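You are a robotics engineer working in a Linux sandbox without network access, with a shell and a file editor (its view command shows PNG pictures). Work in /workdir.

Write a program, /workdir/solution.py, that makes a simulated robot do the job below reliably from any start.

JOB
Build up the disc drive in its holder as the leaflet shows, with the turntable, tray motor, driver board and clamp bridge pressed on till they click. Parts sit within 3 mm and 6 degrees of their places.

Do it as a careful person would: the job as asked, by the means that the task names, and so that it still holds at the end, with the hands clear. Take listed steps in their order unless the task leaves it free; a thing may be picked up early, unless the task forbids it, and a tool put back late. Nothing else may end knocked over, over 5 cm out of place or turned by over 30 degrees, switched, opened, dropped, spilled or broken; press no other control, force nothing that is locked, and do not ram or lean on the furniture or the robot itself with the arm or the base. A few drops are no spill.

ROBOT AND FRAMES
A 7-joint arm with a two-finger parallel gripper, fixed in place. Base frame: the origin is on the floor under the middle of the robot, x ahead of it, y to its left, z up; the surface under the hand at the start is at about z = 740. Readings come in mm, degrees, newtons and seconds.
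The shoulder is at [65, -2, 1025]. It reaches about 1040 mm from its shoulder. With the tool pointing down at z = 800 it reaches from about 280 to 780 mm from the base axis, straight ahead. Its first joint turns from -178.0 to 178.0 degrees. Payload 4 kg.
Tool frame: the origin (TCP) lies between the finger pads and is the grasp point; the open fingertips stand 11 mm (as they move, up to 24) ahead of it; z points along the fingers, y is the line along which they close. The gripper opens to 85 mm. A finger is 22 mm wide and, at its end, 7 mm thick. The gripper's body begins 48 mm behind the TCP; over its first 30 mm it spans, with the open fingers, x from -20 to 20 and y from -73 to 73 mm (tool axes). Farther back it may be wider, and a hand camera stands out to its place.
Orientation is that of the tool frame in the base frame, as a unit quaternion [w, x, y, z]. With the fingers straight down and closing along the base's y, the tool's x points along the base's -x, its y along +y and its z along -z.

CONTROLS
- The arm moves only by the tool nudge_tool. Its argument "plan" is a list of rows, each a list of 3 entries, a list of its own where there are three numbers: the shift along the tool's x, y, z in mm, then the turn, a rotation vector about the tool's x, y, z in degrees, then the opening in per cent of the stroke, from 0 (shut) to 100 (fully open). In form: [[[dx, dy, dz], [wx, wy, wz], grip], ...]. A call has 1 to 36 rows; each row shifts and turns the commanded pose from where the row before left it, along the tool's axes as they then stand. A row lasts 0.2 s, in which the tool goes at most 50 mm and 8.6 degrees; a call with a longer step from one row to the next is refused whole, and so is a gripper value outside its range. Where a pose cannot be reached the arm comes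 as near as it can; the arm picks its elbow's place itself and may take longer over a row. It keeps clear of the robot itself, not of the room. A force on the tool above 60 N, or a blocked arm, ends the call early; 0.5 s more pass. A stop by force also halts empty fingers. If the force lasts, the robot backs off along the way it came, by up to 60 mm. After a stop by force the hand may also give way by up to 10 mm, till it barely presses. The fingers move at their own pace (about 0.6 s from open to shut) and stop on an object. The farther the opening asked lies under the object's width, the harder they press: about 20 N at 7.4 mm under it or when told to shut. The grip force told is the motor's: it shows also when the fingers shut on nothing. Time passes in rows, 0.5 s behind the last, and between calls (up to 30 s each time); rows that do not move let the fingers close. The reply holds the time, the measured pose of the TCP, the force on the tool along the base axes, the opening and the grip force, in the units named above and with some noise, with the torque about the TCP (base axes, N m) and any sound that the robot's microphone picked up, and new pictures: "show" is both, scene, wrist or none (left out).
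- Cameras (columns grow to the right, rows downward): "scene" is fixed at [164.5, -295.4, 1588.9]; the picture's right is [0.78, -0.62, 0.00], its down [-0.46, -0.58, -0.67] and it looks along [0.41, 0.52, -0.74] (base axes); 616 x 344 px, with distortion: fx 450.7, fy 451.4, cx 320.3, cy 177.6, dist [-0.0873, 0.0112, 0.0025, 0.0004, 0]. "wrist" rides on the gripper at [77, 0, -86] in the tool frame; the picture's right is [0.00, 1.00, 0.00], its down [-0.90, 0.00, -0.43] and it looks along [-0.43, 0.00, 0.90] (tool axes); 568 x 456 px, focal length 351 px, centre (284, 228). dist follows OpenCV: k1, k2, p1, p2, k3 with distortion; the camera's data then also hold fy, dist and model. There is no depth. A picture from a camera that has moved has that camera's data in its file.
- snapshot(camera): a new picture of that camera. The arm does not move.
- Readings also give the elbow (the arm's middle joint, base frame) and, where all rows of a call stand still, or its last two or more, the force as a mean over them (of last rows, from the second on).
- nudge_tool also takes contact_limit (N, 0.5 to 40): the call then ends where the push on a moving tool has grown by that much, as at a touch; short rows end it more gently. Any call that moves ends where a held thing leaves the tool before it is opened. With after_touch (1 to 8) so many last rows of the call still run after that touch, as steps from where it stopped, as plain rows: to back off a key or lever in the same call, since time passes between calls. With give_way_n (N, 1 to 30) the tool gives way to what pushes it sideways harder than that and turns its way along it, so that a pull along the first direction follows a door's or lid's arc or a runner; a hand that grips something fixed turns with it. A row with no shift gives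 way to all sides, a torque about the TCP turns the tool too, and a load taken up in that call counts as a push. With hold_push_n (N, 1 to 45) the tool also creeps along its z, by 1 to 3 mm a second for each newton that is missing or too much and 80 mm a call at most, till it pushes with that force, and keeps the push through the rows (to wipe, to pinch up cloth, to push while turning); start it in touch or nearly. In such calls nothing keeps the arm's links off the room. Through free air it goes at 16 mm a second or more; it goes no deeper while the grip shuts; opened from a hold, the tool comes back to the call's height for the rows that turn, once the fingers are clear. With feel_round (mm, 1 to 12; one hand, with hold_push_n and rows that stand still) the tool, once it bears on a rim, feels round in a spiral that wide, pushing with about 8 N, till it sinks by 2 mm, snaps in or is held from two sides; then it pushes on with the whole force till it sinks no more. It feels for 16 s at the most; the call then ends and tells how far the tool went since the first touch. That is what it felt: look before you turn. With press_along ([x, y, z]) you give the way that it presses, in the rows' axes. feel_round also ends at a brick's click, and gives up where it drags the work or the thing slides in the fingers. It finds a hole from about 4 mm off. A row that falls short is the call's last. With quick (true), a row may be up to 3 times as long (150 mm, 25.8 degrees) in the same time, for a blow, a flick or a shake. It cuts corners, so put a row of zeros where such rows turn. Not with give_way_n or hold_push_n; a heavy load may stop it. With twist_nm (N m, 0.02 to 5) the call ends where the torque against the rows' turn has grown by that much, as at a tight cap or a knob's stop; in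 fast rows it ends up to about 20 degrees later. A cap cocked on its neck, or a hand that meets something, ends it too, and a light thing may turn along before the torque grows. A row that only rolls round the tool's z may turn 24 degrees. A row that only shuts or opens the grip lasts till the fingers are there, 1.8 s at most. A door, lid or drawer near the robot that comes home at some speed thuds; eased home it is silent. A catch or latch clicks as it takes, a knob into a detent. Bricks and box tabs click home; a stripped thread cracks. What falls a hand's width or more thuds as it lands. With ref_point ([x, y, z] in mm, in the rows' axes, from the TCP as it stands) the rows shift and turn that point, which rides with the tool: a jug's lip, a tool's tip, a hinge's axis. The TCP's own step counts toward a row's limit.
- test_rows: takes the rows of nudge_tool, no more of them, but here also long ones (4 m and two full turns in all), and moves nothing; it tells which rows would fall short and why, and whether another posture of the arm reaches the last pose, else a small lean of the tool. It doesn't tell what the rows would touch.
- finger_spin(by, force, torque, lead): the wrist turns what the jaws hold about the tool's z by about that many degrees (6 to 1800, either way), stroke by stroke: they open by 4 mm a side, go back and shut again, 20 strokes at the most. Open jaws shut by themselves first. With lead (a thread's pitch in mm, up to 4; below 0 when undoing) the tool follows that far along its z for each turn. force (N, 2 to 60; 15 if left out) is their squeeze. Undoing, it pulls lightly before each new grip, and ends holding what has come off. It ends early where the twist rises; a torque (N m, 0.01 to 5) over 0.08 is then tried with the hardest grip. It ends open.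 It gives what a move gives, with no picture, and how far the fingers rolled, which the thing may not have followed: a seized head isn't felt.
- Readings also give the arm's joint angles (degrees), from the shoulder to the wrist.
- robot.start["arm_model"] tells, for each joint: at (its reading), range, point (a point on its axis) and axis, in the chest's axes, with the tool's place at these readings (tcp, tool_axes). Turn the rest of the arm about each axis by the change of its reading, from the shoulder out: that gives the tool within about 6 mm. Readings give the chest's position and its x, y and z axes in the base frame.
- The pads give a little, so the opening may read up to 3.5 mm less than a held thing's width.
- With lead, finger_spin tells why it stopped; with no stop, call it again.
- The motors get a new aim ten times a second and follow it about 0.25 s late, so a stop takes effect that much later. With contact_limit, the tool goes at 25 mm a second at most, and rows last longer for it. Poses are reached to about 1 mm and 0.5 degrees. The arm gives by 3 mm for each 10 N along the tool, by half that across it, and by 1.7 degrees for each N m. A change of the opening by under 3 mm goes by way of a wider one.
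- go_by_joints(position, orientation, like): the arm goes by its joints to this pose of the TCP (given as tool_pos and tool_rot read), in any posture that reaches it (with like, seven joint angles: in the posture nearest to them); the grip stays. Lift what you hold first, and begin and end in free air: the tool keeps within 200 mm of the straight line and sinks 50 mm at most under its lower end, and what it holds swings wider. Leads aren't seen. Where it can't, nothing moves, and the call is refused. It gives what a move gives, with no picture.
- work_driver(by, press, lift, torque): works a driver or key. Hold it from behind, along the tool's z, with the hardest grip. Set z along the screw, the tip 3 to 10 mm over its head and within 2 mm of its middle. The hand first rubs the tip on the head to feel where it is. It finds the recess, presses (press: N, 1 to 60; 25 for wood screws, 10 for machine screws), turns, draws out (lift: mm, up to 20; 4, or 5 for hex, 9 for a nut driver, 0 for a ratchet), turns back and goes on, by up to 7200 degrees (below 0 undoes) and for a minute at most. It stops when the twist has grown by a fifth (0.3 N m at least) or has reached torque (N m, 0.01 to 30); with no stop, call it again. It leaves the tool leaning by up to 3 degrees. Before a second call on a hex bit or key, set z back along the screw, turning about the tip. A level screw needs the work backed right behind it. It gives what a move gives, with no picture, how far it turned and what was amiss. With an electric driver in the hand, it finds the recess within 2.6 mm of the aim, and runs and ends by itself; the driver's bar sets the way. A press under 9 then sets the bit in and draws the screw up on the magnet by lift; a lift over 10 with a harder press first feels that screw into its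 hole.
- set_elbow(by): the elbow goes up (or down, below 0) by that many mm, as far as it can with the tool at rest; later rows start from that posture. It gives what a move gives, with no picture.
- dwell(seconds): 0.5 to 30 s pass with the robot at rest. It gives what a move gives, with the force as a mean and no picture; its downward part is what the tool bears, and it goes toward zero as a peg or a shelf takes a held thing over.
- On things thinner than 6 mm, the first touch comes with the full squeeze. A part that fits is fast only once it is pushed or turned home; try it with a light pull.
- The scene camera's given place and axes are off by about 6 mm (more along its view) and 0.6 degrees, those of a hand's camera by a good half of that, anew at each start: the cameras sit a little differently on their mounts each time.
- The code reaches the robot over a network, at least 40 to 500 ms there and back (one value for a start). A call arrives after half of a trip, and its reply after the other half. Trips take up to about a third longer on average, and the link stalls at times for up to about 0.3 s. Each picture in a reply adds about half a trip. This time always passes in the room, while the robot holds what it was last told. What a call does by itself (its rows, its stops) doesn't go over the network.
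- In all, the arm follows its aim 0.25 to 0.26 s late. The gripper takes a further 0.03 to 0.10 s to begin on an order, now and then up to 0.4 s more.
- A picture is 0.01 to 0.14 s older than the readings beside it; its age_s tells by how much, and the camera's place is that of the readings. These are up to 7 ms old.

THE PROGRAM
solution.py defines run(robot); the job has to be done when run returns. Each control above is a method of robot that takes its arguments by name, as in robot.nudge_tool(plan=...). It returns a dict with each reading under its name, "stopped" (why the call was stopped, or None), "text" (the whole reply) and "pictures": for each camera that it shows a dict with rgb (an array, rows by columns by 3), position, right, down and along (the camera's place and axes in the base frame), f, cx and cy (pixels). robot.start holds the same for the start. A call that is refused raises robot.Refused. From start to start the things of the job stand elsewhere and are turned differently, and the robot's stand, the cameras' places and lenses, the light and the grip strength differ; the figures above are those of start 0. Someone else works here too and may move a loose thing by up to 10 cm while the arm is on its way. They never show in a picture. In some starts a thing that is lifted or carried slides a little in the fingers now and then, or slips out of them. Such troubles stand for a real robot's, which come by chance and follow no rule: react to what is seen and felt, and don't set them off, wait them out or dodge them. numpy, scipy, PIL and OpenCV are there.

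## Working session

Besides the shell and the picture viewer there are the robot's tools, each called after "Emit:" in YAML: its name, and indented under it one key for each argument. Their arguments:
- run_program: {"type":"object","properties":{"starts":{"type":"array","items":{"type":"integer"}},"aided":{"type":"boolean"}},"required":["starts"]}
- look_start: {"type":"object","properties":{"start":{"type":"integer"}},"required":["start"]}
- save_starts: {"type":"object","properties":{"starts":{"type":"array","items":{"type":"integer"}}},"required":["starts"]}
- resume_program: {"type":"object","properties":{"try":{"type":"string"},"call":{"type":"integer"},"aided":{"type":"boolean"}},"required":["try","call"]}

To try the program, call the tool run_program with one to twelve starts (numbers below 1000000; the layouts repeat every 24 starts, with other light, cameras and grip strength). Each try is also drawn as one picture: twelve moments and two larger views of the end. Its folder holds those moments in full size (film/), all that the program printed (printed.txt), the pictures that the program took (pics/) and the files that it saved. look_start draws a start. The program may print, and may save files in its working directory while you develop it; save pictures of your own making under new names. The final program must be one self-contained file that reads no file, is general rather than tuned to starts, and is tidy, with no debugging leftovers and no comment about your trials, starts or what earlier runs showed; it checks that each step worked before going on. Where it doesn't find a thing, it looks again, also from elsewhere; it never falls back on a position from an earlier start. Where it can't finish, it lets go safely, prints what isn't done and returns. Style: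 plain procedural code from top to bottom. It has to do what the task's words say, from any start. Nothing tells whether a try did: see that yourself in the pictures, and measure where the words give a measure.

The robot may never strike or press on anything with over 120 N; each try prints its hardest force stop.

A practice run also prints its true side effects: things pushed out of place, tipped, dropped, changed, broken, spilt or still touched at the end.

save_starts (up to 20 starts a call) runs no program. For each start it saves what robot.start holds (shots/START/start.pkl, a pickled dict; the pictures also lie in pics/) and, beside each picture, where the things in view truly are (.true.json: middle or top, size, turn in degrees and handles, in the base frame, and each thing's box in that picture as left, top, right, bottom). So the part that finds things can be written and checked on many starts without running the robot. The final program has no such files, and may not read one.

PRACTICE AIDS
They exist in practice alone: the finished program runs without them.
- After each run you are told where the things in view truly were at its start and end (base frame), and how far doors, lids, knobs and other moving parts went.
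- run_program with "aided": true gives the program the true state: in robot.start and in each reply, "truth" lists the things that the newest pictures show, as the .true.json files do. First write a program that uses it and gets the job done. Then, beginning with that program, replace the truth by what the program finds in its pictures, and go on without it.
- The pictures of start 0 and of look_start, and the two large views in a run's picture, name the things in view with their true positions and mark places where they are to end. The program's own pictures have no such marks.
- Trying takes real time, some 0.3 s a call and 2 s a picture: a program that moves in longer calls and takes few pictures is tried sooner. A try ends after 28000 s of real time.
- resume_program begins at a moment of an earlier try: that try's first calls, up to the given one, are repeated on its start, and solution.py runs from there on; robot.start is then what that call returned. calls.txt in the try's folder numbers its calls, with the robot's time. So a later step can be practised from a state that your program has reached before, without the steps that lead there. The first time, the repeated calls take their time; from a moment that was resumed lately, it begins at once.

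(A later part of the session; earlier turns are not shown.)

```bash
cd /workdir && cat src/5_motion* src/2_models*; cat dbg.py; cat mk.sh sm2.sh
```

```text
# ---------------------------------------------------------------- moving the arm

SHOULDER = np.array([65.0, 0.0, 1025.0])
UPPER_ARM, FOREARM, HAND, REACH = 421.0, 314.0, 310.0, 723.0
ROW_SHIFT, ROW_TURN, ROWS_PER_CALL = 48.0, 8.3, 36
TRAVEL_HEIGHT, CARRY_CLEARANCE = 115.0, 62.0


class Mishap(Exception):
    """Something did not go as planned; the step can be tried again."""


class Trouble(Exception):
    """A step cannot be done."""


def tool_turn(psi, pitch=0.0, roll=0.0):
    """The tool pointing down with its camera side at heading psi; pitch lifts the camera side."""
    return rot(z=psi) @ rot(y=-pitch) @ rot(x=roll) @ DOWNWARD


def split_turn(T):
    """A tool pose's heading, and its lean from straight down as a rotation vector."""
    lean = turn_onto(-UP, T[:3, 2])
    return heading(rot(*-lean) @ T[:3, 0]), lean


def wrist_of(T):
    return T[:3, 3] - HAND * T[:3, 2] - SHOULDER


def last_joint(T):
    """About the angle of the last joint at a tool pose."""
    return wrap(split_turn(T)[0] - heading(wrist_of(T)))


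def reachable(T):
    """Whether the arm reaches a tool pose with its elbow up and room to spare in its joints."""
    wrist = wrist_of(T)
    far = norm(wrist)
    if not 275 < far < REACH + 1 or np.hypot(*wrist[:2]) < 130 or abs(last_joint(T)) > 150:
        return False
    ahead = (far ** 2 + UPPER_ARM ** 2 - FOREARM ** 2) / (2 * far)
    elbow = unit(wrist) * ahead + unit(UP - wrist * wrist[2] / far ** 2) * np.sqrt(UPPER_ARM ** 2 - ahead ** 2)
    return angle_between(wrist - elbow, T[:3, 2]) < 108


def note(reading):
    w, x, y, z = reading['tool_rot']
    state.reading = reading
    state.sounds += re.findall('snap|pop', ' '.join(re.findall('^heard.*', reading['text'], re.M)))
    state.tool = pose(reading['tool_pos'], Rotation.from_quat([x, y, z, w]).as_matrix())


def poses_between(start, goal, shift):
    """Row by row from one pose to another, the way round that keeps the last joint within its range."""
    (psi, lean), (_, goal_lean) = split_turn(start), split_turn(goal)
    turn = last_joint(goal) - last_joint(start) + wrap(heading(wrist_of(goal)) - heading(wrist_of(start)))
    way = goal[:3, 3] - start[:3, 3]
    n = int(np.ceil(max(1, norm(way) / shift, 1.1 * np.hypot(turn, norm(goal_lean - lean)) / ROW_TURN)))
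    return [pose(start[:3, 3] + t * way, rot(*lean + t * (goal_lean - lean)) @ tool_turn(psi + t * turn))
            for t in np.arange(1, n + 1) / n]


def move(*goals, gap=None, shift=ROW_SHIFT, rest=0, picture=False, **options):
    """Takes the tool through poses in straight lines. Gives False if a touch or the arm's reach ends it early."""
    state.gap = state.gap if gap is None else float(np.clip(gap, 0, STROKE))
    poses = [state.tool]
    for goal in goals:
        if goal is goals[-1] or not is_near(poses[-1], goal, 0.1, 0.1):
            poses += poses_between(poses[-1], goal, shift)
    poses += [poses[-1]] * rest
    steps = [inv(a) @ b for a, b in zip(poses, poses[1:])]
    rows = [[s[:3, 3].tolist(), rotvec(s[:3, :3]).tolist(), 100 * state.gap / STROKE] for s in steps]
    for first in range(0, len(rows), ROWS_PER_CALL):
        if picture and first + ROWS_PER_CALL >= len(rows):
            options['show'] = 'wrist'
        note(state.robot.nudge_tool(plan=rows[first:first + ROWS_PER_CALL], **options))
        if state.reading['stopped'] or 'out of reach' in state.reading['text']:
            return False
    return True


def at_travel_height(T, height=TRAVEL_HEIGHT):
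    """The pose over T at which the hand clears all things, drawn in as far as the arm's reach needs."""
    T = shifted(T, UP * max(state.table_z + height - T[2, 3], 0))
    wrist = wrist_of(T)
    return shifted(T, -unit(wrist * [1, 1, 0]) * max(norm(wrist[:2]) - np.sqrt(REACH ** 2 - wrist[2] ** 2), 0))


def drawn_in(T, radius):
    """A pose brought to within a radius of the robot's axis."""
    return shifted(T, T[:3, 3] * [1, 1, 0] * min(radius / norm(T[:2, 3]) - 1, 0))


def move_by_joints(goal):
    """Goes to a pose high over the table in the upright posture, whatever the posture before."""
    x, y, z, w = Rotation.from_matrix(goal[:3, :3]).as_quat()
    with suppress(state.robot.Refused):
        note(state.robot.go_by_joints(position=goal[:3, 3].tolist(), orientation=[w, x, y, z],
                                      like=[heading(wrist_of(goal)), 10, 0, 100, 0, 50, last_joint(goal)]))


def straighten_arm(stuck=False):
    """Turning the tool swings the elbow aside and may flip the wrist; this sets the arm upright again."""
    if abs(state.reading['joint angles'][2]) > 20:
        note(state.robot.set_elbow(by=200))
    swivel, _, twist, bend = state.reading['joint angles'][2:6]
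    if stuck or abs(swivel) > 50 or abs(twist) > 60 and bend < -15:
        say('NOTE by joints', state.reading['joint angles'])
        high = at_travel_height(state.tool, 220)
        move(high, drawn_in(high, 540))
        psi = heading(high[:3, 3] - SHOULDER)
        move_by_joints(pose(SHOULDER + rot(z=psi) @ [430, 0, -50], tool_turn(psi)))


def grazes(T):
    """How many points of the open hand come close to the leaflet or a wall."""
    points = apply(T, hand_points(STROKE, STROKE))
    return np.sum(points[:, 2] < on_grid(state.ground, state.ground.tall, points))


def route_to(goal, height):
    """The way across at the travelling height; it keeps nearer to the robot where something tall is in the way."""
    start, end = at_travel_height(state.tool, height), at_travel_height(goal, height)
    routes = [[start, drawn_in(start, radius), drawn_in(end, radius), end] for radius in (2000, 720, 640, 560)]
    return min(routes, key=lambda route: sum(grazes(T) for a, b in zip(route, route[1:])
                                             for T in poses_between(a, b, ROW_SHIFT)[:-1]))


def travel(goal, height=TRAVEL_HEIGHT, **options):
    """Up to the travelling height, across, and down to a pose."""
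    for attempt in range(3):
        if move(*route_to(goal, height), goal, **options):
            return
        if state.reading['stopped']:
            break
        straighten_arm(stuck=attempt == 1)
    raise Mishap('a move ended early (%s)' % (state.reading['stopped'] or 'out of reach'))


def settle(goal):
    """Corrects the pose until the reading is close to it."""
    for share in (0.9, 0.6, 0.5):
        if not is_near(state.tool, goal, 0.45, 0.5):
            error = inv(state.tool) @ goal
            move(state.tool @ pose(share * error[:3, 3], rot(*share * rotvec(error[:3, :3]))), rest=1)


def press(force, seconds, **options):
    """Presses straight down with a force."""
    move(rest=round(5 * seconds), hold_push_n=force, press_along=(-state.tool[2, :3]).tolist(), **options)


def take_view(holding=False):
    """The hand camera's picture from the last move. Its given place is set against the tool's reading."""
    picture = state.reading['pictures']['wrist']
    state.offsets.append(picture['position'] - apply(state.tool, CAMERA_IN_TOOL[:3, 3]))
    state.offset = np.mean(state.offsets, 0)
    return make_view(picture, state.reading['finger_gap'], holding)


def view_from(T):
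    travel(T, gap=STROKE, rest=1, picture=True)
    return take_view()


def camera_at(target, height, psi, pitch, aside=(0, 0)):
    """The tool pose that has the camera `height` over a point and looking at it, but moved aside."""
    camera = pose(R=tool_turn(psi, pitch) @ CAMERA_IN_TOOL[:3, :3])
    sight = camera[:3, :3] @ [0, -0.2, 1]
    camera[:3, 3] = target + sight * height / sight[2] + rot(z=psi)[:, :2] @ aside
    return camera @ inv(CAMERA_IN_TOOL)


def camera_over(target, height, aside=(0, 0)):
    """Likewise, from as straight above as the arm and the room allow; None if they do not."""
    poses = [camera_at(target, height, heading(target - SHOULDER), pitch, aside)
             for pitch in (25, 15, 33, 5, 41, -5, -15, 49)]
    return next((T for T in poses if reachable(T) and not grazes(T)), None)


# ---------------------------------------------------------------- the things of the job
# Each thing's z points up and its y away from the drive's gear end, as it sits in the drive.

SIDES = (-1, 1)


def pin(x, y, radius, z0, z1):
    return [cylinder(x, y, radius, z0, z1 - 2), cylinder(x, y, radius, z1 - 2, z1, top_radius=radius / 2)]


def frame_shapes():
    """The drive frame in its holder; z = 0 is the frame's floor."""
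    shapes = [box(0, 0, 163, 185, -8, -2.9, 'metal'), box(0, 0, 124, 168, -2.9, 0, 'black'),
              box(-47, -58, 7.2, 41.5, 0, 8.1, 'white'), disc(-19.25, -58, 13.2, 2.3)]
    shapes += pin(3, -58, 1.9, 0, 21.1) + pin(30, -58, 2.35, 0, 14.1)
    for a in SIDES:
        shapes += [box(a * 60.6, 0, 2.8, 168, 0, 9, 'black'), box(0, a * 82.6, 124, 2.8, 0, 9, 'black'),
                   box(a * 54, -4, 9.7, 13.9, 0, 38.9, 'black'),
                   box(a * 66.6, 0, 5.6, 24, -2.9, 6.1, 'white'), box(0, a * 88.6, 16, 5.6, -2.9, 6.1, 'white')]
        shapes += pin(a * 54, -4, 2.4, 38.9, 46.9) + pin(a * 38, -20, 2.4, 0, 20.1) + pin(a * 38, 68, 2.4, 0, 20.1)
        for b in SIDES:
            shapes += [box(a * 66.6, b * 77.9, 5.6, 27, -2.9, 6.1, 'white'), disc(a * 75.9, b * 54.4, 4, -2.2),
                       box(a * 54.4, b * 88.6, 16, 5.6, -2.9, 6.1, 'white')]
    return shapes


def deck_shapes():
    shapes = [box(0, 0, 92.2, 104.1, 0, 2, 'metal'), patch(0, 20, 21.8, 41.8, 2),
              cylinder(0, -28, 13, 2, 11, 'olive'), cylinder(0, -28, 1.9, 11, 18)]
    for a in SIDES:
        shapes += [disc(a * 38, b * 44, 3, 2) for b in SIDES]
        shapes += [box(a * 17, y, 9.9, 7.6, 2, 10.8, 'black') for y in (-8, 48)]
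    return shapes


def bridge_shapes():
    shapes = [box(0, 0, 122.3, 34.1, 0, 3, 'metal'), disc(0, 0, 8.5, 3)]
    for a in SIDES:
        shapes += [disc(a * 54, 0, 2.7, 3), patch(a * 32, 0, 17.9, 9.8, 3), box(0, a * 16.3, 92, 1.5, 3, 8.7, 'metal')]
    return shapes


def damper_shapes(colour):
    return [cylinder(0, 0, 7.3, 0, 4.5, colour), cylinder(0, 0, 5.2, 1, 9.9, colour),
            cylinder(0, 0, 7.3, 6.4, 10.9, colour), disc(0, 0, 2.65, 10.9), disc(0, 0, 2.65, 0)]


def kind(name, colour, shapes, step, holds=(), turns=(0,), reversible=False, lying=np.eye(3)):
    """A kind of thing and the colour that marks it. turns: turns about its z that leave it the same;
    reversible: either end may be up; lying: how it usually rests."""
    return Record(name=name, colour=colour, model=make_model(shapes, step), step=step, holds=holds, turns=turns,
                  reversible=reversible, lying=lying)


def hold(at, width, depths, angles, pitch=0, roll=0, asides=(0, 6, -6), flat=False):
    """A way to grip: the point between the pads, the width there, how far the fingertips go past that
    point, the headings of the tool's x in the thing's frame, the tool's pitch and roll to its z, and how
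    far off their middle the pads may grip. At what is flat, the fingertips have to touch the ground."""
    return Record(at=np.array(at, float), width=width, depths=depths, angles=angles, pitch=pitch, roll=roll,
                  asides=asides, flat=flat)


def fallen(thing, lying, colour):
    """The same kind of thing when it has fallen over, and the colour that marks it then."""
    return Record(**{**vars(thing), 'lying': lying, 'colour': colour})


ROUND = tuple(range(0, 360, 10))
ALONG_X, ALONG_Y = (90, 270), (0, 180)

FRAME = kind('drive frame', 'black', frame_shapes(), 3.0)
GREY_BOARD = kind('grey parts board', 'grey', [box(0, 0, 188, 238, -8, 0, 'grey'), cylinder(0, -35, 1.7, 0, 13.5)]
                  + [box(55 + a * 2.6, 85, 2.5, 43, 0, 10.6) for a in SIDES]
                  + [box(x, y, 5.7, 12, 0, 10) for x in (-68.3, -22.3) for y in (68.3, 102.3)], 3.0)
DARK_BOARD = kind('dark parts board', 'black', [box(0, 0, 149, 239, -8, 0, 'black')]
                  + [box(a * 44, 64, 7.8, 37.5, 0, 9.8) for a in SIDES]
                  + [box(a * 26, -50, 7.8, 90, 0, 9.8) for a in SIDES], 4.0)

LEAFLET = kind('leaflet', 'white', [box(0, 156, 440, 316, -2, 3, 'white')], 6.0, lying=rot(x=59))

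DAMPER_HOLDS = [hold((0, 0, 5.45), 14.6, (4, 2.5, 1, -0.5), ROUND),
                hold((0, 0, 5.45), 10.9, (3, 0, -2.8), ROUND, roll=90)]
ORANGE_DAMPER = kind('orange damper', 'orange', damper_shapes('orange'), 1.0, DAMPER_HOLDS, ROUND, True)
BLUE_DAMPER = kind('blue damper', 'blue', damper_shapes('blue'), 1.0, DAMPER_HOLDS, ROUND, True)
DECK = kind('motor deck', 'olive', deck_shapes(), 2.0, [hold((0, -28, 6.5), 26, (3.3, 2.3, 0.5), ALONG_Y),
                                                        hold((0, -8, 6.5), 43.9, (3.3, 2.3, 0.5), ALONG_X)])
ROD_HOLDS = ([hold((0, 0, z), 4, (1.3, 0.5), (0, 180), pitch=90, flat=True) for z in (30, 20, 10)]
             + [hold((0, 0, 30), 4, (1.3,), (0, 20, 30, 150, 160, 180, 200, 210, 330, 340), pitch=90, flat=True),
                hold((0, 0, 30), 60, (1.2,), ROUND, roll=90, asides=(9, -9), flat=True)])
ROD = kind('guide rod', 'glint', [cylinder(0, 0, 2, 0, 60, 'glint')], 1.2, ROD_HOLDS, ROUND, True, rot(x=-90))
SLED = kind('laser sled', 'orange',
            [box(0, 0, 29.4, 21.5, 0, 5.9, 'metal'), box(0, 0, 45.8, 21.6, 5.9, 11.6, 'metal'),
             box(0, -2.5, 17.4, 13.4, 11.6, 14.9, 'black'), patch(0, 8, 40.3, 5.8, 11.6, 'orange'),
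             disc(0, -3.5, 3, 14.9, 'blue')], 1.3,
            [hold((0, 0, 8.7), 21.6, (5, 3), ALONG_Y), hold((0, 0, 8.7), 45.8, (5, 3), ALONG_X)])
TURNTABLE = kind('turntable', 'black',
                 [cylinder(0, 0, 14.6, 0, 7.6, 'black'), disc(0, 0, 11.5, 7.6, 'black'),
                  cylinder(0, 0, 7.5, 7.6, 11.7, 'grey', 5.5)], 1.3,
                 [hold((0, 0, 3.8), 29.2, (2.6, 1.4), ROUND)], ROUND)
LARGE_GEAR = kind('large gear', 'white',
                  [cylinder(0, 0, 20, 0, 7, 'white'), cylinder(0, 0, 6.8, 7, 11.8, 'white'),
                   disc(0, 0, 2.75, 11.8), disc(0, 0, 2.75, 0)], 1.3,
                  [hold((0, 0, 9.4), 13.6, (1.6,), ROUND), hold((0, 0, 3.5), 38, (2.3, 1.2), ROUND)], ROUND)
TRAY_MOTOR = kind('tray motor', 'olive',
                  [cylinder(0, 0, 11.9, 0, 11, 'olive'), cylinder(0, 0, 4.85, 13.3, 19.1, 'yellow')], 1.1,
                  [hold((0, 0, 5.5), 23.8, (2, 0.5), ROUND)], ROUND)
DOUBLE_GEAR = kind('double gear', 'yellow',
                   [cylinder(0, 0, 6.9, 0, 13, 'yellow'), cylinder(0, 0, 18, 13, 19.1, 'yellow'),
                    disc(0, 0, 2.1, 19.1), disc(0, 0, 2.1, 0)], 1.3,
                   [hold((0, 0, 16), 34, (4, 2.5), ROUND)], ROUND)
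DRIVER_BOARD = kind('driver board', 'green',
                    [box(0, 0, 1.6, 36.2, 0, 28, 'green'), box(2.9, 10, 4.2, 12, 20.5, 27.3, 'white'),
                     box(1.9, -7, 2.2, 12, 10.5, 22, 'black')], 1.2,
                    [hold((0, 0, 21), 36, (6, 3), ALONG_Y)]
                    + [hold((0, 0, 23), 36, (3, 1, -1), ALONG_Y, pitch=a * 90, flat=True) for a in SIDES])
BRIDGE = kind('clamp bridge', 'metal', bridge_shapes(), 2.0, [hold((0, 0, 4.3), 34, (5.5, 3.2), ALONG_Y)], (0, 180))
CLAMPER = kind('disc clamper', 'white',
               [cylinder(0, 0, 7.3, 0, 5, 'white'), cylinder(0, 0, 13, 5, 18.1, 'white'),
                cylinder(0, 0, 13, 18.1, 19.1, 'white', 12), disc(0, 0, 8, 19.1, 'metal')], 1.2,
               [hold((0, 0, 12), 26, (5, 3), ROUND)], ROUND)

FALLEN = ([fallen(SLED, rot(x=turn), 'metal') for turn in (90, -90, 180)]
          + [fallen(DRIVER_BOARD, rot(y=turn), 'green') for turn in (90, -90)])


def step(thing, seat, entry, clicks=False):
    """A step of the leaflet: the seat in the frame, and how far over the seat the part first engages."""
    return Record(kind=thing, seat=seat, entry=entry, clicks=clicks)


STEPS = [step(BLUE_DAMPER, pose((-38, 68, 0)), 20), step(BLUE_DAMPER, pose((38, 68, 0)), 20),
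         step(ORANGE_DAMPER, pose((-38, -20, 0)), 20), step(ORANGE_DAMPER, pose((38, -20, 0)), 20),
         step(DECK, pose((0, 24, 11)), 9),
         step(ROD, pose((-17, 14, 19), rot(x=-90)), 5), step(ROD, pose((17, 14, 19), rot(x=-90)), 5),
         step(SLED, pose((0, 44, 15.3)), 6),
         step(TURNTABLE, pose((0, -4, 23)), 6, True),
         step(LARGE_GEAR, pose((30, -58, 0)), 14), step(TRAY_MOTOR, pose((-19.25, -58, 0)), 2.5, True),
         step(DOUBLE_GEAR, pose((3, -58, 0)), 21),
         step(DRIVER_BOARD, pose((-47, -58, 0)), 8, True),
         step(BRIDGE, pose((0, -4, 39)), 8, True),
         step(CLAMPER, pose((0, -4, 37)), 5)]


# ---------------------------------------------------------------- the hand

STROKE = 85.0
PAD_WIDTH, PAD_THICKNESS = 22.0, 6.7
CAMERA_IN_TOOL = pose((76.8, 0, -86), rot(y=-25.5) @ rot(z=90))


def fingertip(gap):
    """How far the fingertips stand ahead of the TCP at this opening."""
    return float(np.interp(gap, [0, 12, 25, 38, 51, 68, 85], [24.1, 24.2, 23.9, 22.8, 20.8, 16.6, 11]))


def finger_shapes(gap, inner_gap=None):
    """Pads and links at an opening; with inner_gap, the pads sweep on to that one."""
    inner_gap = gap if inner_gap is None else inner_gap
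    tip, inner, outer = fingertip(gap), inner_gap / 2, gap / 2 + PAD_THICKNESS
    shapes = []
    for a in SIDES:
        shapes += [box(0, a * (outer + inner) / 2, PAD_WIDTH, outer - inner, tip - 37.5, fingertip(inner_gap)),
                   box(0, a * (outer + 3.5), 16, 7, tip - 37.5, tip - 10),
                   box(0, a * (gap / 2 + 13), 36, 25, tip - 70, tip - 35),
                   box(0, a * (gap / 4 + 36), 26, 28, -70, tip - 46)]
    return shapes


BODY_SHAPES = [box(0, 0, 40, 146, -78, -48), box(12, 0, 126, 100, -200, -78), box(77, 0, 48, 48, -125, -68),
               box(0, 0, 100, 100, -360, -200)]


def surface_points(shapes, step):
    points = []
    for s in shapes:
        last = np.ceil((s.high - s.low) / step).astype(int)
        index = np.array(list(np.ndindex(*last + 1)))
        points.append(s.low + index[((index == 0) | (index == last)).any(1)] / last * (s.high - s.low))
    return np.vstack(points)


@lru_cache(None)
def pad_points(gap, inner_gap):
    return surface_points(finger_shapes(gap, inner_gap)[::4], 2.8)


@lru_cache(None)
def hand_points(gap, inner_gap):
    """Points all over the hand, while the fingers move between two openings."""
    return np.vstack([pad_points(gap, inner_gap), surface_points(finger_shapes(gap), 8),
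                      surface_points(BODY_SHAPES, 20)])




import pickle, time, os, traceback, glob
np.set_printoptions(precision=2, suppress=True, linewidth=200)
LOG = []
OUT = open('say.txt', 'w')
CALLS = [0]
RGB = open('rgb.bin', 'wb')
def _f(v):
    if isinstance(v, (float, np.floating)): return '%.2f' % v
    if isinstance(v, tuple): return '(' + ' '.join(map(_f, v)) + ')'
    return str(v)
def say(*a):
    print('%d:%.0f/%.0f' % (CALLS[0], state.reading['time'], time.process_time()), *map(_f, a), file=OUT, flush=True)
def keep(tag, **more):
    r = state.reading
    d = {k: v for k, v in r.items() if k != 'pictures'}
    if 'wrist' in (r.get('pictures') or {}):
        d['cam'] = dict(r['pictures']['wrist']); im = np.ascontiguousarray(d['cam']['rgb'], np.uint8); d['cam']['rgb'] = (RGB.tell(), im.shape); RGB.write(im.tobytes()); RGB.flush()
    if LOG and LOG[-1]['time'] == d['time'] and LOG[-1]['tag'] == 'view': LOG.pop()
    d.update(tag=tag, tool=state.tool, call=CALLS[0], **pickle.loads(pickle.dumps(more))); LOG.append(d)
_view_from = view_from
def view_from(T):
    v = _view_from(T); keep('view'); return v
_note = note
_KNOWN = ('time', 'tool_', 'force', 'moment', 'finger_', 'joint', 'elbow', 'chest', 'truth', 'mean force')
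def note(reading):
    _note(reading); CALLS[0] += 1
    odd = [l[:90] for l in reading['text'].split('\n') if l and not l.startswith(_KNOWN) and not l.startswith('stops so far') and 'as much as was asked' not in l and not ('out of reach' in l and l.endswith('row 1'))]
    if odd: say('   >>', *odd)
_KINDS = {k.name: k for k in [s.kind for s in STEPS] + [FRAME, GREY_BOARD, DARK_BOARD, LEAFLET]}
class _P(pickle.Pickler):
    def persistent_id(self, o):
        if isinstance(o, Record) and hasattr(o, 'holds'): return ('kind', o.name)
        if isinstance(o, Record) and hasattr(o, 'focal'):
            return ('view', dict(given=o.given, focal=o.focal, centre=o.centre, clear=np.packbits(o.clear), rgb=o.rgb))
        if o is Record: return ('class', None)
        if o is state.robot or o is state.reading: return ('none', None)
class _U(pickle.Unpickler):
    def persistent_load(self, p):
        if p[0] == 'class': return Record
        if p[0] == 'kind': return _KINDS[p[1]]
        if p[0] == 'view':
            v = Record(**p[1], maps={}, shows_change=False); v.rgb = p[1].get('rgb', p[1].get('image')); v.clear = np.unpackbits(v.clear).reshape(v.rgb.shape[:2]); return v
def checkpoint():
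    d = dict(vars(state)); d['ground'] = np.float32(state.ground.heights), np.float32(state.ground.tall); d['calls'] = CALLS[0]
_install = install
def install(step):
    checkpoint(); return _install(step)
_begin = begin
def begin(robot):
    if robot.start['time'] < 1:
        CALLS[0] = -1
        return _begin(robot)
    d = _U(open(open('/workdir/resume.txt').read().strip(), 'rb')).load(); vars(state).update(d)
    state.robot = robot; state.sounds = []; _note(robot.start); CALLS[0] = d['calls']
    state.ground = bare_ground(); state.ground.heights, state.ground.tall = np.float32(d['ground']); add_to_ground(state.frame)
_ONLY = open('/workdir/only.txt').read().split() if os.path.exists('/workdir/only.txt') else []
_ALL = STEPS
if _ONLY: STEPS = [STEPS[int(i)] for i in _ONLY]
_run = run
def run(robot):
    try:
        _run(robot); view_from(camera_over(state.frame.T[:3, 3], 230))
    except Exception:
        traceback.print_exc(file=OUT); print(traceback.format_exc()[-300:])
    OUT.flush()
    pickle.dump((LOG, dict(mount=state.mount, offset=state.offset, table_z=state.table_z, shade=state.table_shade, frame=state.frame.T, leaflet=[l.T for l in state.leaflet],
                           tall=np.float16(state.ground.tall[::4, ::4]), boards=[(b.kind.name, b.T) for b in state.boards])), open('log.pkl', 'wb'))
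_locate = locate
def locate(thing, hint):
    part = _locate(thing, hint)
    keep('found', kind=thing.name, T=part.T)
    same = [t for t in state.reading.get('truth') or [] if t['name'] == thing.name]
    if same:
        t = min(same, key=lambda t: norm(middle_of(part) - t['centre']))
        say('truth', middle_of(part) - t['centre'], 'tilt', t.get('tilt'), 'seen', angle_between(part.T[:3, 2], UP))
    return part
#!/bin/bash
# with arguments: development build; without: the final program
if [ $# -gt 0 ]; then cat src/[0-9]*.py "$@" > solution.py
else cat src/[0-9]*.py | grep -v -E '^ *(say|keep)\(' | python -c "import sys; print(sys.stdin.read().rstrip())" > solution.py; fi
#!/bin/bash
# one line per attempt
for r in "$@"; do for d in runs/${r}*; do echo "== $d"; python - $d/say.txt <<'P'
import sys,re
out=[]; tr=''
num=lambda s:[float(x) for x in re.findall(r'-?\d+\.?\d*',s)]
for l in open(sys.argv[1]):
    l=re.sub(r' +',' ',l.rstrip()); c,rest=l.split(':')[0],l.split(' ',1)[1]
    if rest.startswith('truth'):
        v=num(rest); tr=' TR d%.0f t%.0f/%.0f'%((v[0]**2+v[1]**2+v[2]**2)**.5,v[3],v[4])
    elif ' cost ' in l and ' tilt ' in l:
        m=re.match(r'(\D+) (-?[\d.]+) (\[.*?\]) tilt ([\d.]+) cost (\S+) (\w+) (\S+) (\S+) (\S+) (.*)',rest); p=num(m[3]); q=num(m[10])
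        out.append('%s %s s%s (%.0f,%.0f,%.0f) t%.0f%s c%.0f %s l%.0f>%.0f'%(c,m[1].split()[-1],m[2][1:],*p,float(m[4]),tr,float(m[5]),'seat' if m[6]=='True' else 'ASIDE',(q[1]**2+q[2]**2)**.5,(q[5]**2+q[6]**2)**.5)); tr=''
    elif not out: continue
    elif rest.startswith('down') and 'True' in rest: out[-1]+=' dn%.0f'%num(rest)[2]
    elif rest.startswith('shut') and num(rest)[0]<1: out[-1]+=' EMPTY'
    elif rest.startswith('pushed'): out[-1]+=' p%.0f'%num(rest)[3]
    elif rest.startswith('pressed'): out[-1]+=' P'
    elif rest.startswith('NOTE'): out[-1]+=' '+rest[5:]
    elif rest.startswith('seated'): out[-1]+=' ok?'+rest.split()[1]
    elif 'pop' in rest: out[-1]+=' POP'
    elif re.search('MISHAP|TROUBLE|Error|File ',l) and 'test drop' not in l: out[-1]+=' !'+c+' '+re.sub('MISHAP |the ','',rest)[-42:]
for o in out:
    if re.search(r'!|ASIDE|change|slid|POP| p\d.* p\d| c\d\d| t\d\d| t[7-9]|TR d[3-9]|TR d\d\d',o): print(o)
print('attempts',len(out),l[:50])
P
done; done
```

```bash
cd /workdir && ls runs/037_start20/pics | grep png | tr '\n' ' ' | cut -c1-600; cat runs/037_start20/pics/$(ls runs/037_start20/pics | grep json | sed -n 70p); echo; sed -n '1,5p' runs/037_start20/calls.txt; wc -l runs/037_start20/calls.txt; cat dv.py
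```

```text
000_scene.png 000_wrist.png 003_wrist.png 004_wrist.png 007_wrist.png 009_wrist.png 012_wrist.png 015_wrist.png 016_wrist.png 017_wrist.png 019_wrist.png 020_wrist.png 021_wrist.png 023_wrist.png 024_wrist.png 025_wrist.png 027_wrist.png 028_wrist.png 029_wrist.png 031_wrist.png 032_wrist.png 033_wrist.png 035_wrist.png 037_wrist.png 038_wrist.png 040_wrist.png 041_wrist.png 043_wrist.png 044_wrist.png 046_wrist.png 047_wrist.png 048_wrist.png 056_wrist.png 059_wrist.png 068_wrist.png 069_wrist.png 071_wrist.png 072_wrist.png 073_wrist.png 077_wrist.png 084_wrist.png 086_wrist.png 090_wrist.pn
{"position": [504.9, 81.2, 878.8], "right": [0.1726, -0.985, 0.0043], "down": [-0.8903, -0.1541, 0.4285], "along": [-0.4214, -0.0778, -0.9035], "f": 350.9, "cx": 284.0, "cy": 228.0, "age_s": 0.041}
1 8.0 s go_by_joints
2 9.6 s nudge_tool
3 11.9 s nudge_tool
4 13.3 s set_elbow
5 15.4 s nudge_tool
463 runs/037_start20/calls.txt
"""dev helpers: loads src/*.py into this namespace"""
import glob,pickle,json,time,sys,os
from tl import grid,save
for _f in sorted(glob.glob('/workdir/src/[0-9]*.py')): exec(compile(open(_f).read(),_f,'exec'))
np.set_printoptions(precision=2,suppress=True,linewidth=160)
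def reset(h=None):
    state.offset=np.zeros(3); state.mount=np.eye(4) if h is None else pose(h[:3],rot(*h[3:])); state.hand_margin=12; state.leaflet=[]
def mount6(): return np.r_[state.mount[:3,3],rotvec(state.mount[:3,:3])]
def desc(T): return '(%.2f %.2f %.2f yaw %.1f tilt %.1f)'%(*T[:3,3],heading(T[:3,0]),angle_between(T[:3,2],UP))
def show(view,items=(),s=3,at=None,size=120,gam=0.7,mask=False):
    im=(255*(image_of(view)/255.)**gam).astype(np.uint8)
    if mask: im[view.clear==0,0]=160
    im=cv2.resize(im,None,fx=s,fy=s,interpolation=cv2.INTER_CUBIC)
    for k,(m,T) in enumerate(items):
        for u in visible_edges(m,T,view)[1]: cv2.circle(im,tuple(np.round((u+0.5)*s-0.5).astype(int)),1 if s>2.5 else 0,[(255,0,255),(0,255,0),(255,255,0)][k%3] if len(items)<4 else (255,0,255),-1)
    if at is not None:
        c=(project(view,at)+0.5)*s
        im=cv2.getRectSubPix(im,(int(size*s)//2*2+1,int(size*s)//2*2+1),(float(round(c[0])),float(round(c[1]))))
    return im
SETS=[0,1,2,4,5,8,9,11,12,13,15,16,18]
def data(s): return pickle.load(open(glob.glob(f'/workdir/runs/01[01]_start{s}/log.pkl')[0],'rb'))
KINDS={s.kind.name:s.kind for s in STEPS}
def frame_truth(TR): return np.array([t for t in TR if t['name']=='drive frame'][0]['centre'][:2]+[748.])
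def setup(s):
    L,TR=data(s); reset(); state.offset,state.mount,F=pickle.load(open('/workdir/v/cal.pkl','rb'))[s]; state.hand_margin=4
    return L,TR,F
def V_(r): return make_view(r['cam'],r['finger_gap'])
def label(im,t):
    im=np.ascontiguousarray(im); cv2.putText(im,t,(2,12),0,0.42,(255,255,0),1); return im
def perr(K,A,B):
    d=norm(apply(A,K.model.middle)-apply(B,K.model.middle))
    a=angle_between(A[:3,2],B[:3,2]); a=min(a,180-a) if K.reversible else a
    if K.turns is not ROUND: b=abs(wrap(heading(A[:3,0])-heading(B[:3,0]))); a=max(a,min(b,180-b) if len(K.turns)==2 else b)
    return d,a
def scene(s):
    L,TR,F=setup(s); state.table_z=F[2,3]-8
    V=[V_(r) for r in L[1:13]]; state.table_shade=table_shade(V); state.ground=bare_ground()
    f=f'/workdir/v/fix{s}.pkl'
    if not os.path.exists(f): pickle.dump([find_fixture(K,V,(280,-350),(1000,680),[Record(T=F)]).T for K in(GREY_BOARD,DARK_BOARD)]+[find_leaflet(V,(280,-350),(1050,680))[0].T],open(f,'wb'))
    fx=[Record(kind=K,T=T) for K,T in zip((FRAME,GREY_BOARD,DARK_BOARD,LEAFLET),[F]+pickle.load(open(f,'rb')))]
    state.ground=bare_ground()
    for t in fx: add_to_ground(t)
    state.leaflet=fx[3:]; state.boards=fx[1:3]; state.placed=[]; state.frame=fx[0]; state.covers=fx[:2]; state.fixtures=fx
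    return L,TR,F,V
def runlog(r):
    L,S=pickle.load(open(glob.glob(f'/workdir/runs/{r}/log.pkl')[0],'rb'))
    for e in L:
        if 'cam' in e and isinstance(e['cam']['rgb'],tuple): o,sh=e['cam']['rgb']; e['cam']['rgb']=np.asarray(np.memmap(glob.glob(f'/workdir/runs/{r}/rgb.bin')[0],np.uint8,'r',o,sh))
    state.offset,state.mount,state.table_z,state.table_shade=S['offset'],S['mount'],S['table_z'],S['shade']; state.hand_margin=4
    state.frame=Record(kind=FRAME,T=S['frame']); state.boards=[Record(kind=GREY_BOARD if 'grey' in n else DARK_BOARD,T=T) for n,T in S['boards']]
    state.ground=bare_ground()
    for t in [state.frame]+state.boards: add_to_ground(t)
    state.leaflet=[Record(kind=LEAFLET,T=T) for T in S.get('leaflet',[])]; [add_to_ground(t) for t in state.leaflet]; state.covers=[state.frame]+state.boards[:1]; state.placed=[]; state.deck_shift=np.zeros(3)
    return L
```

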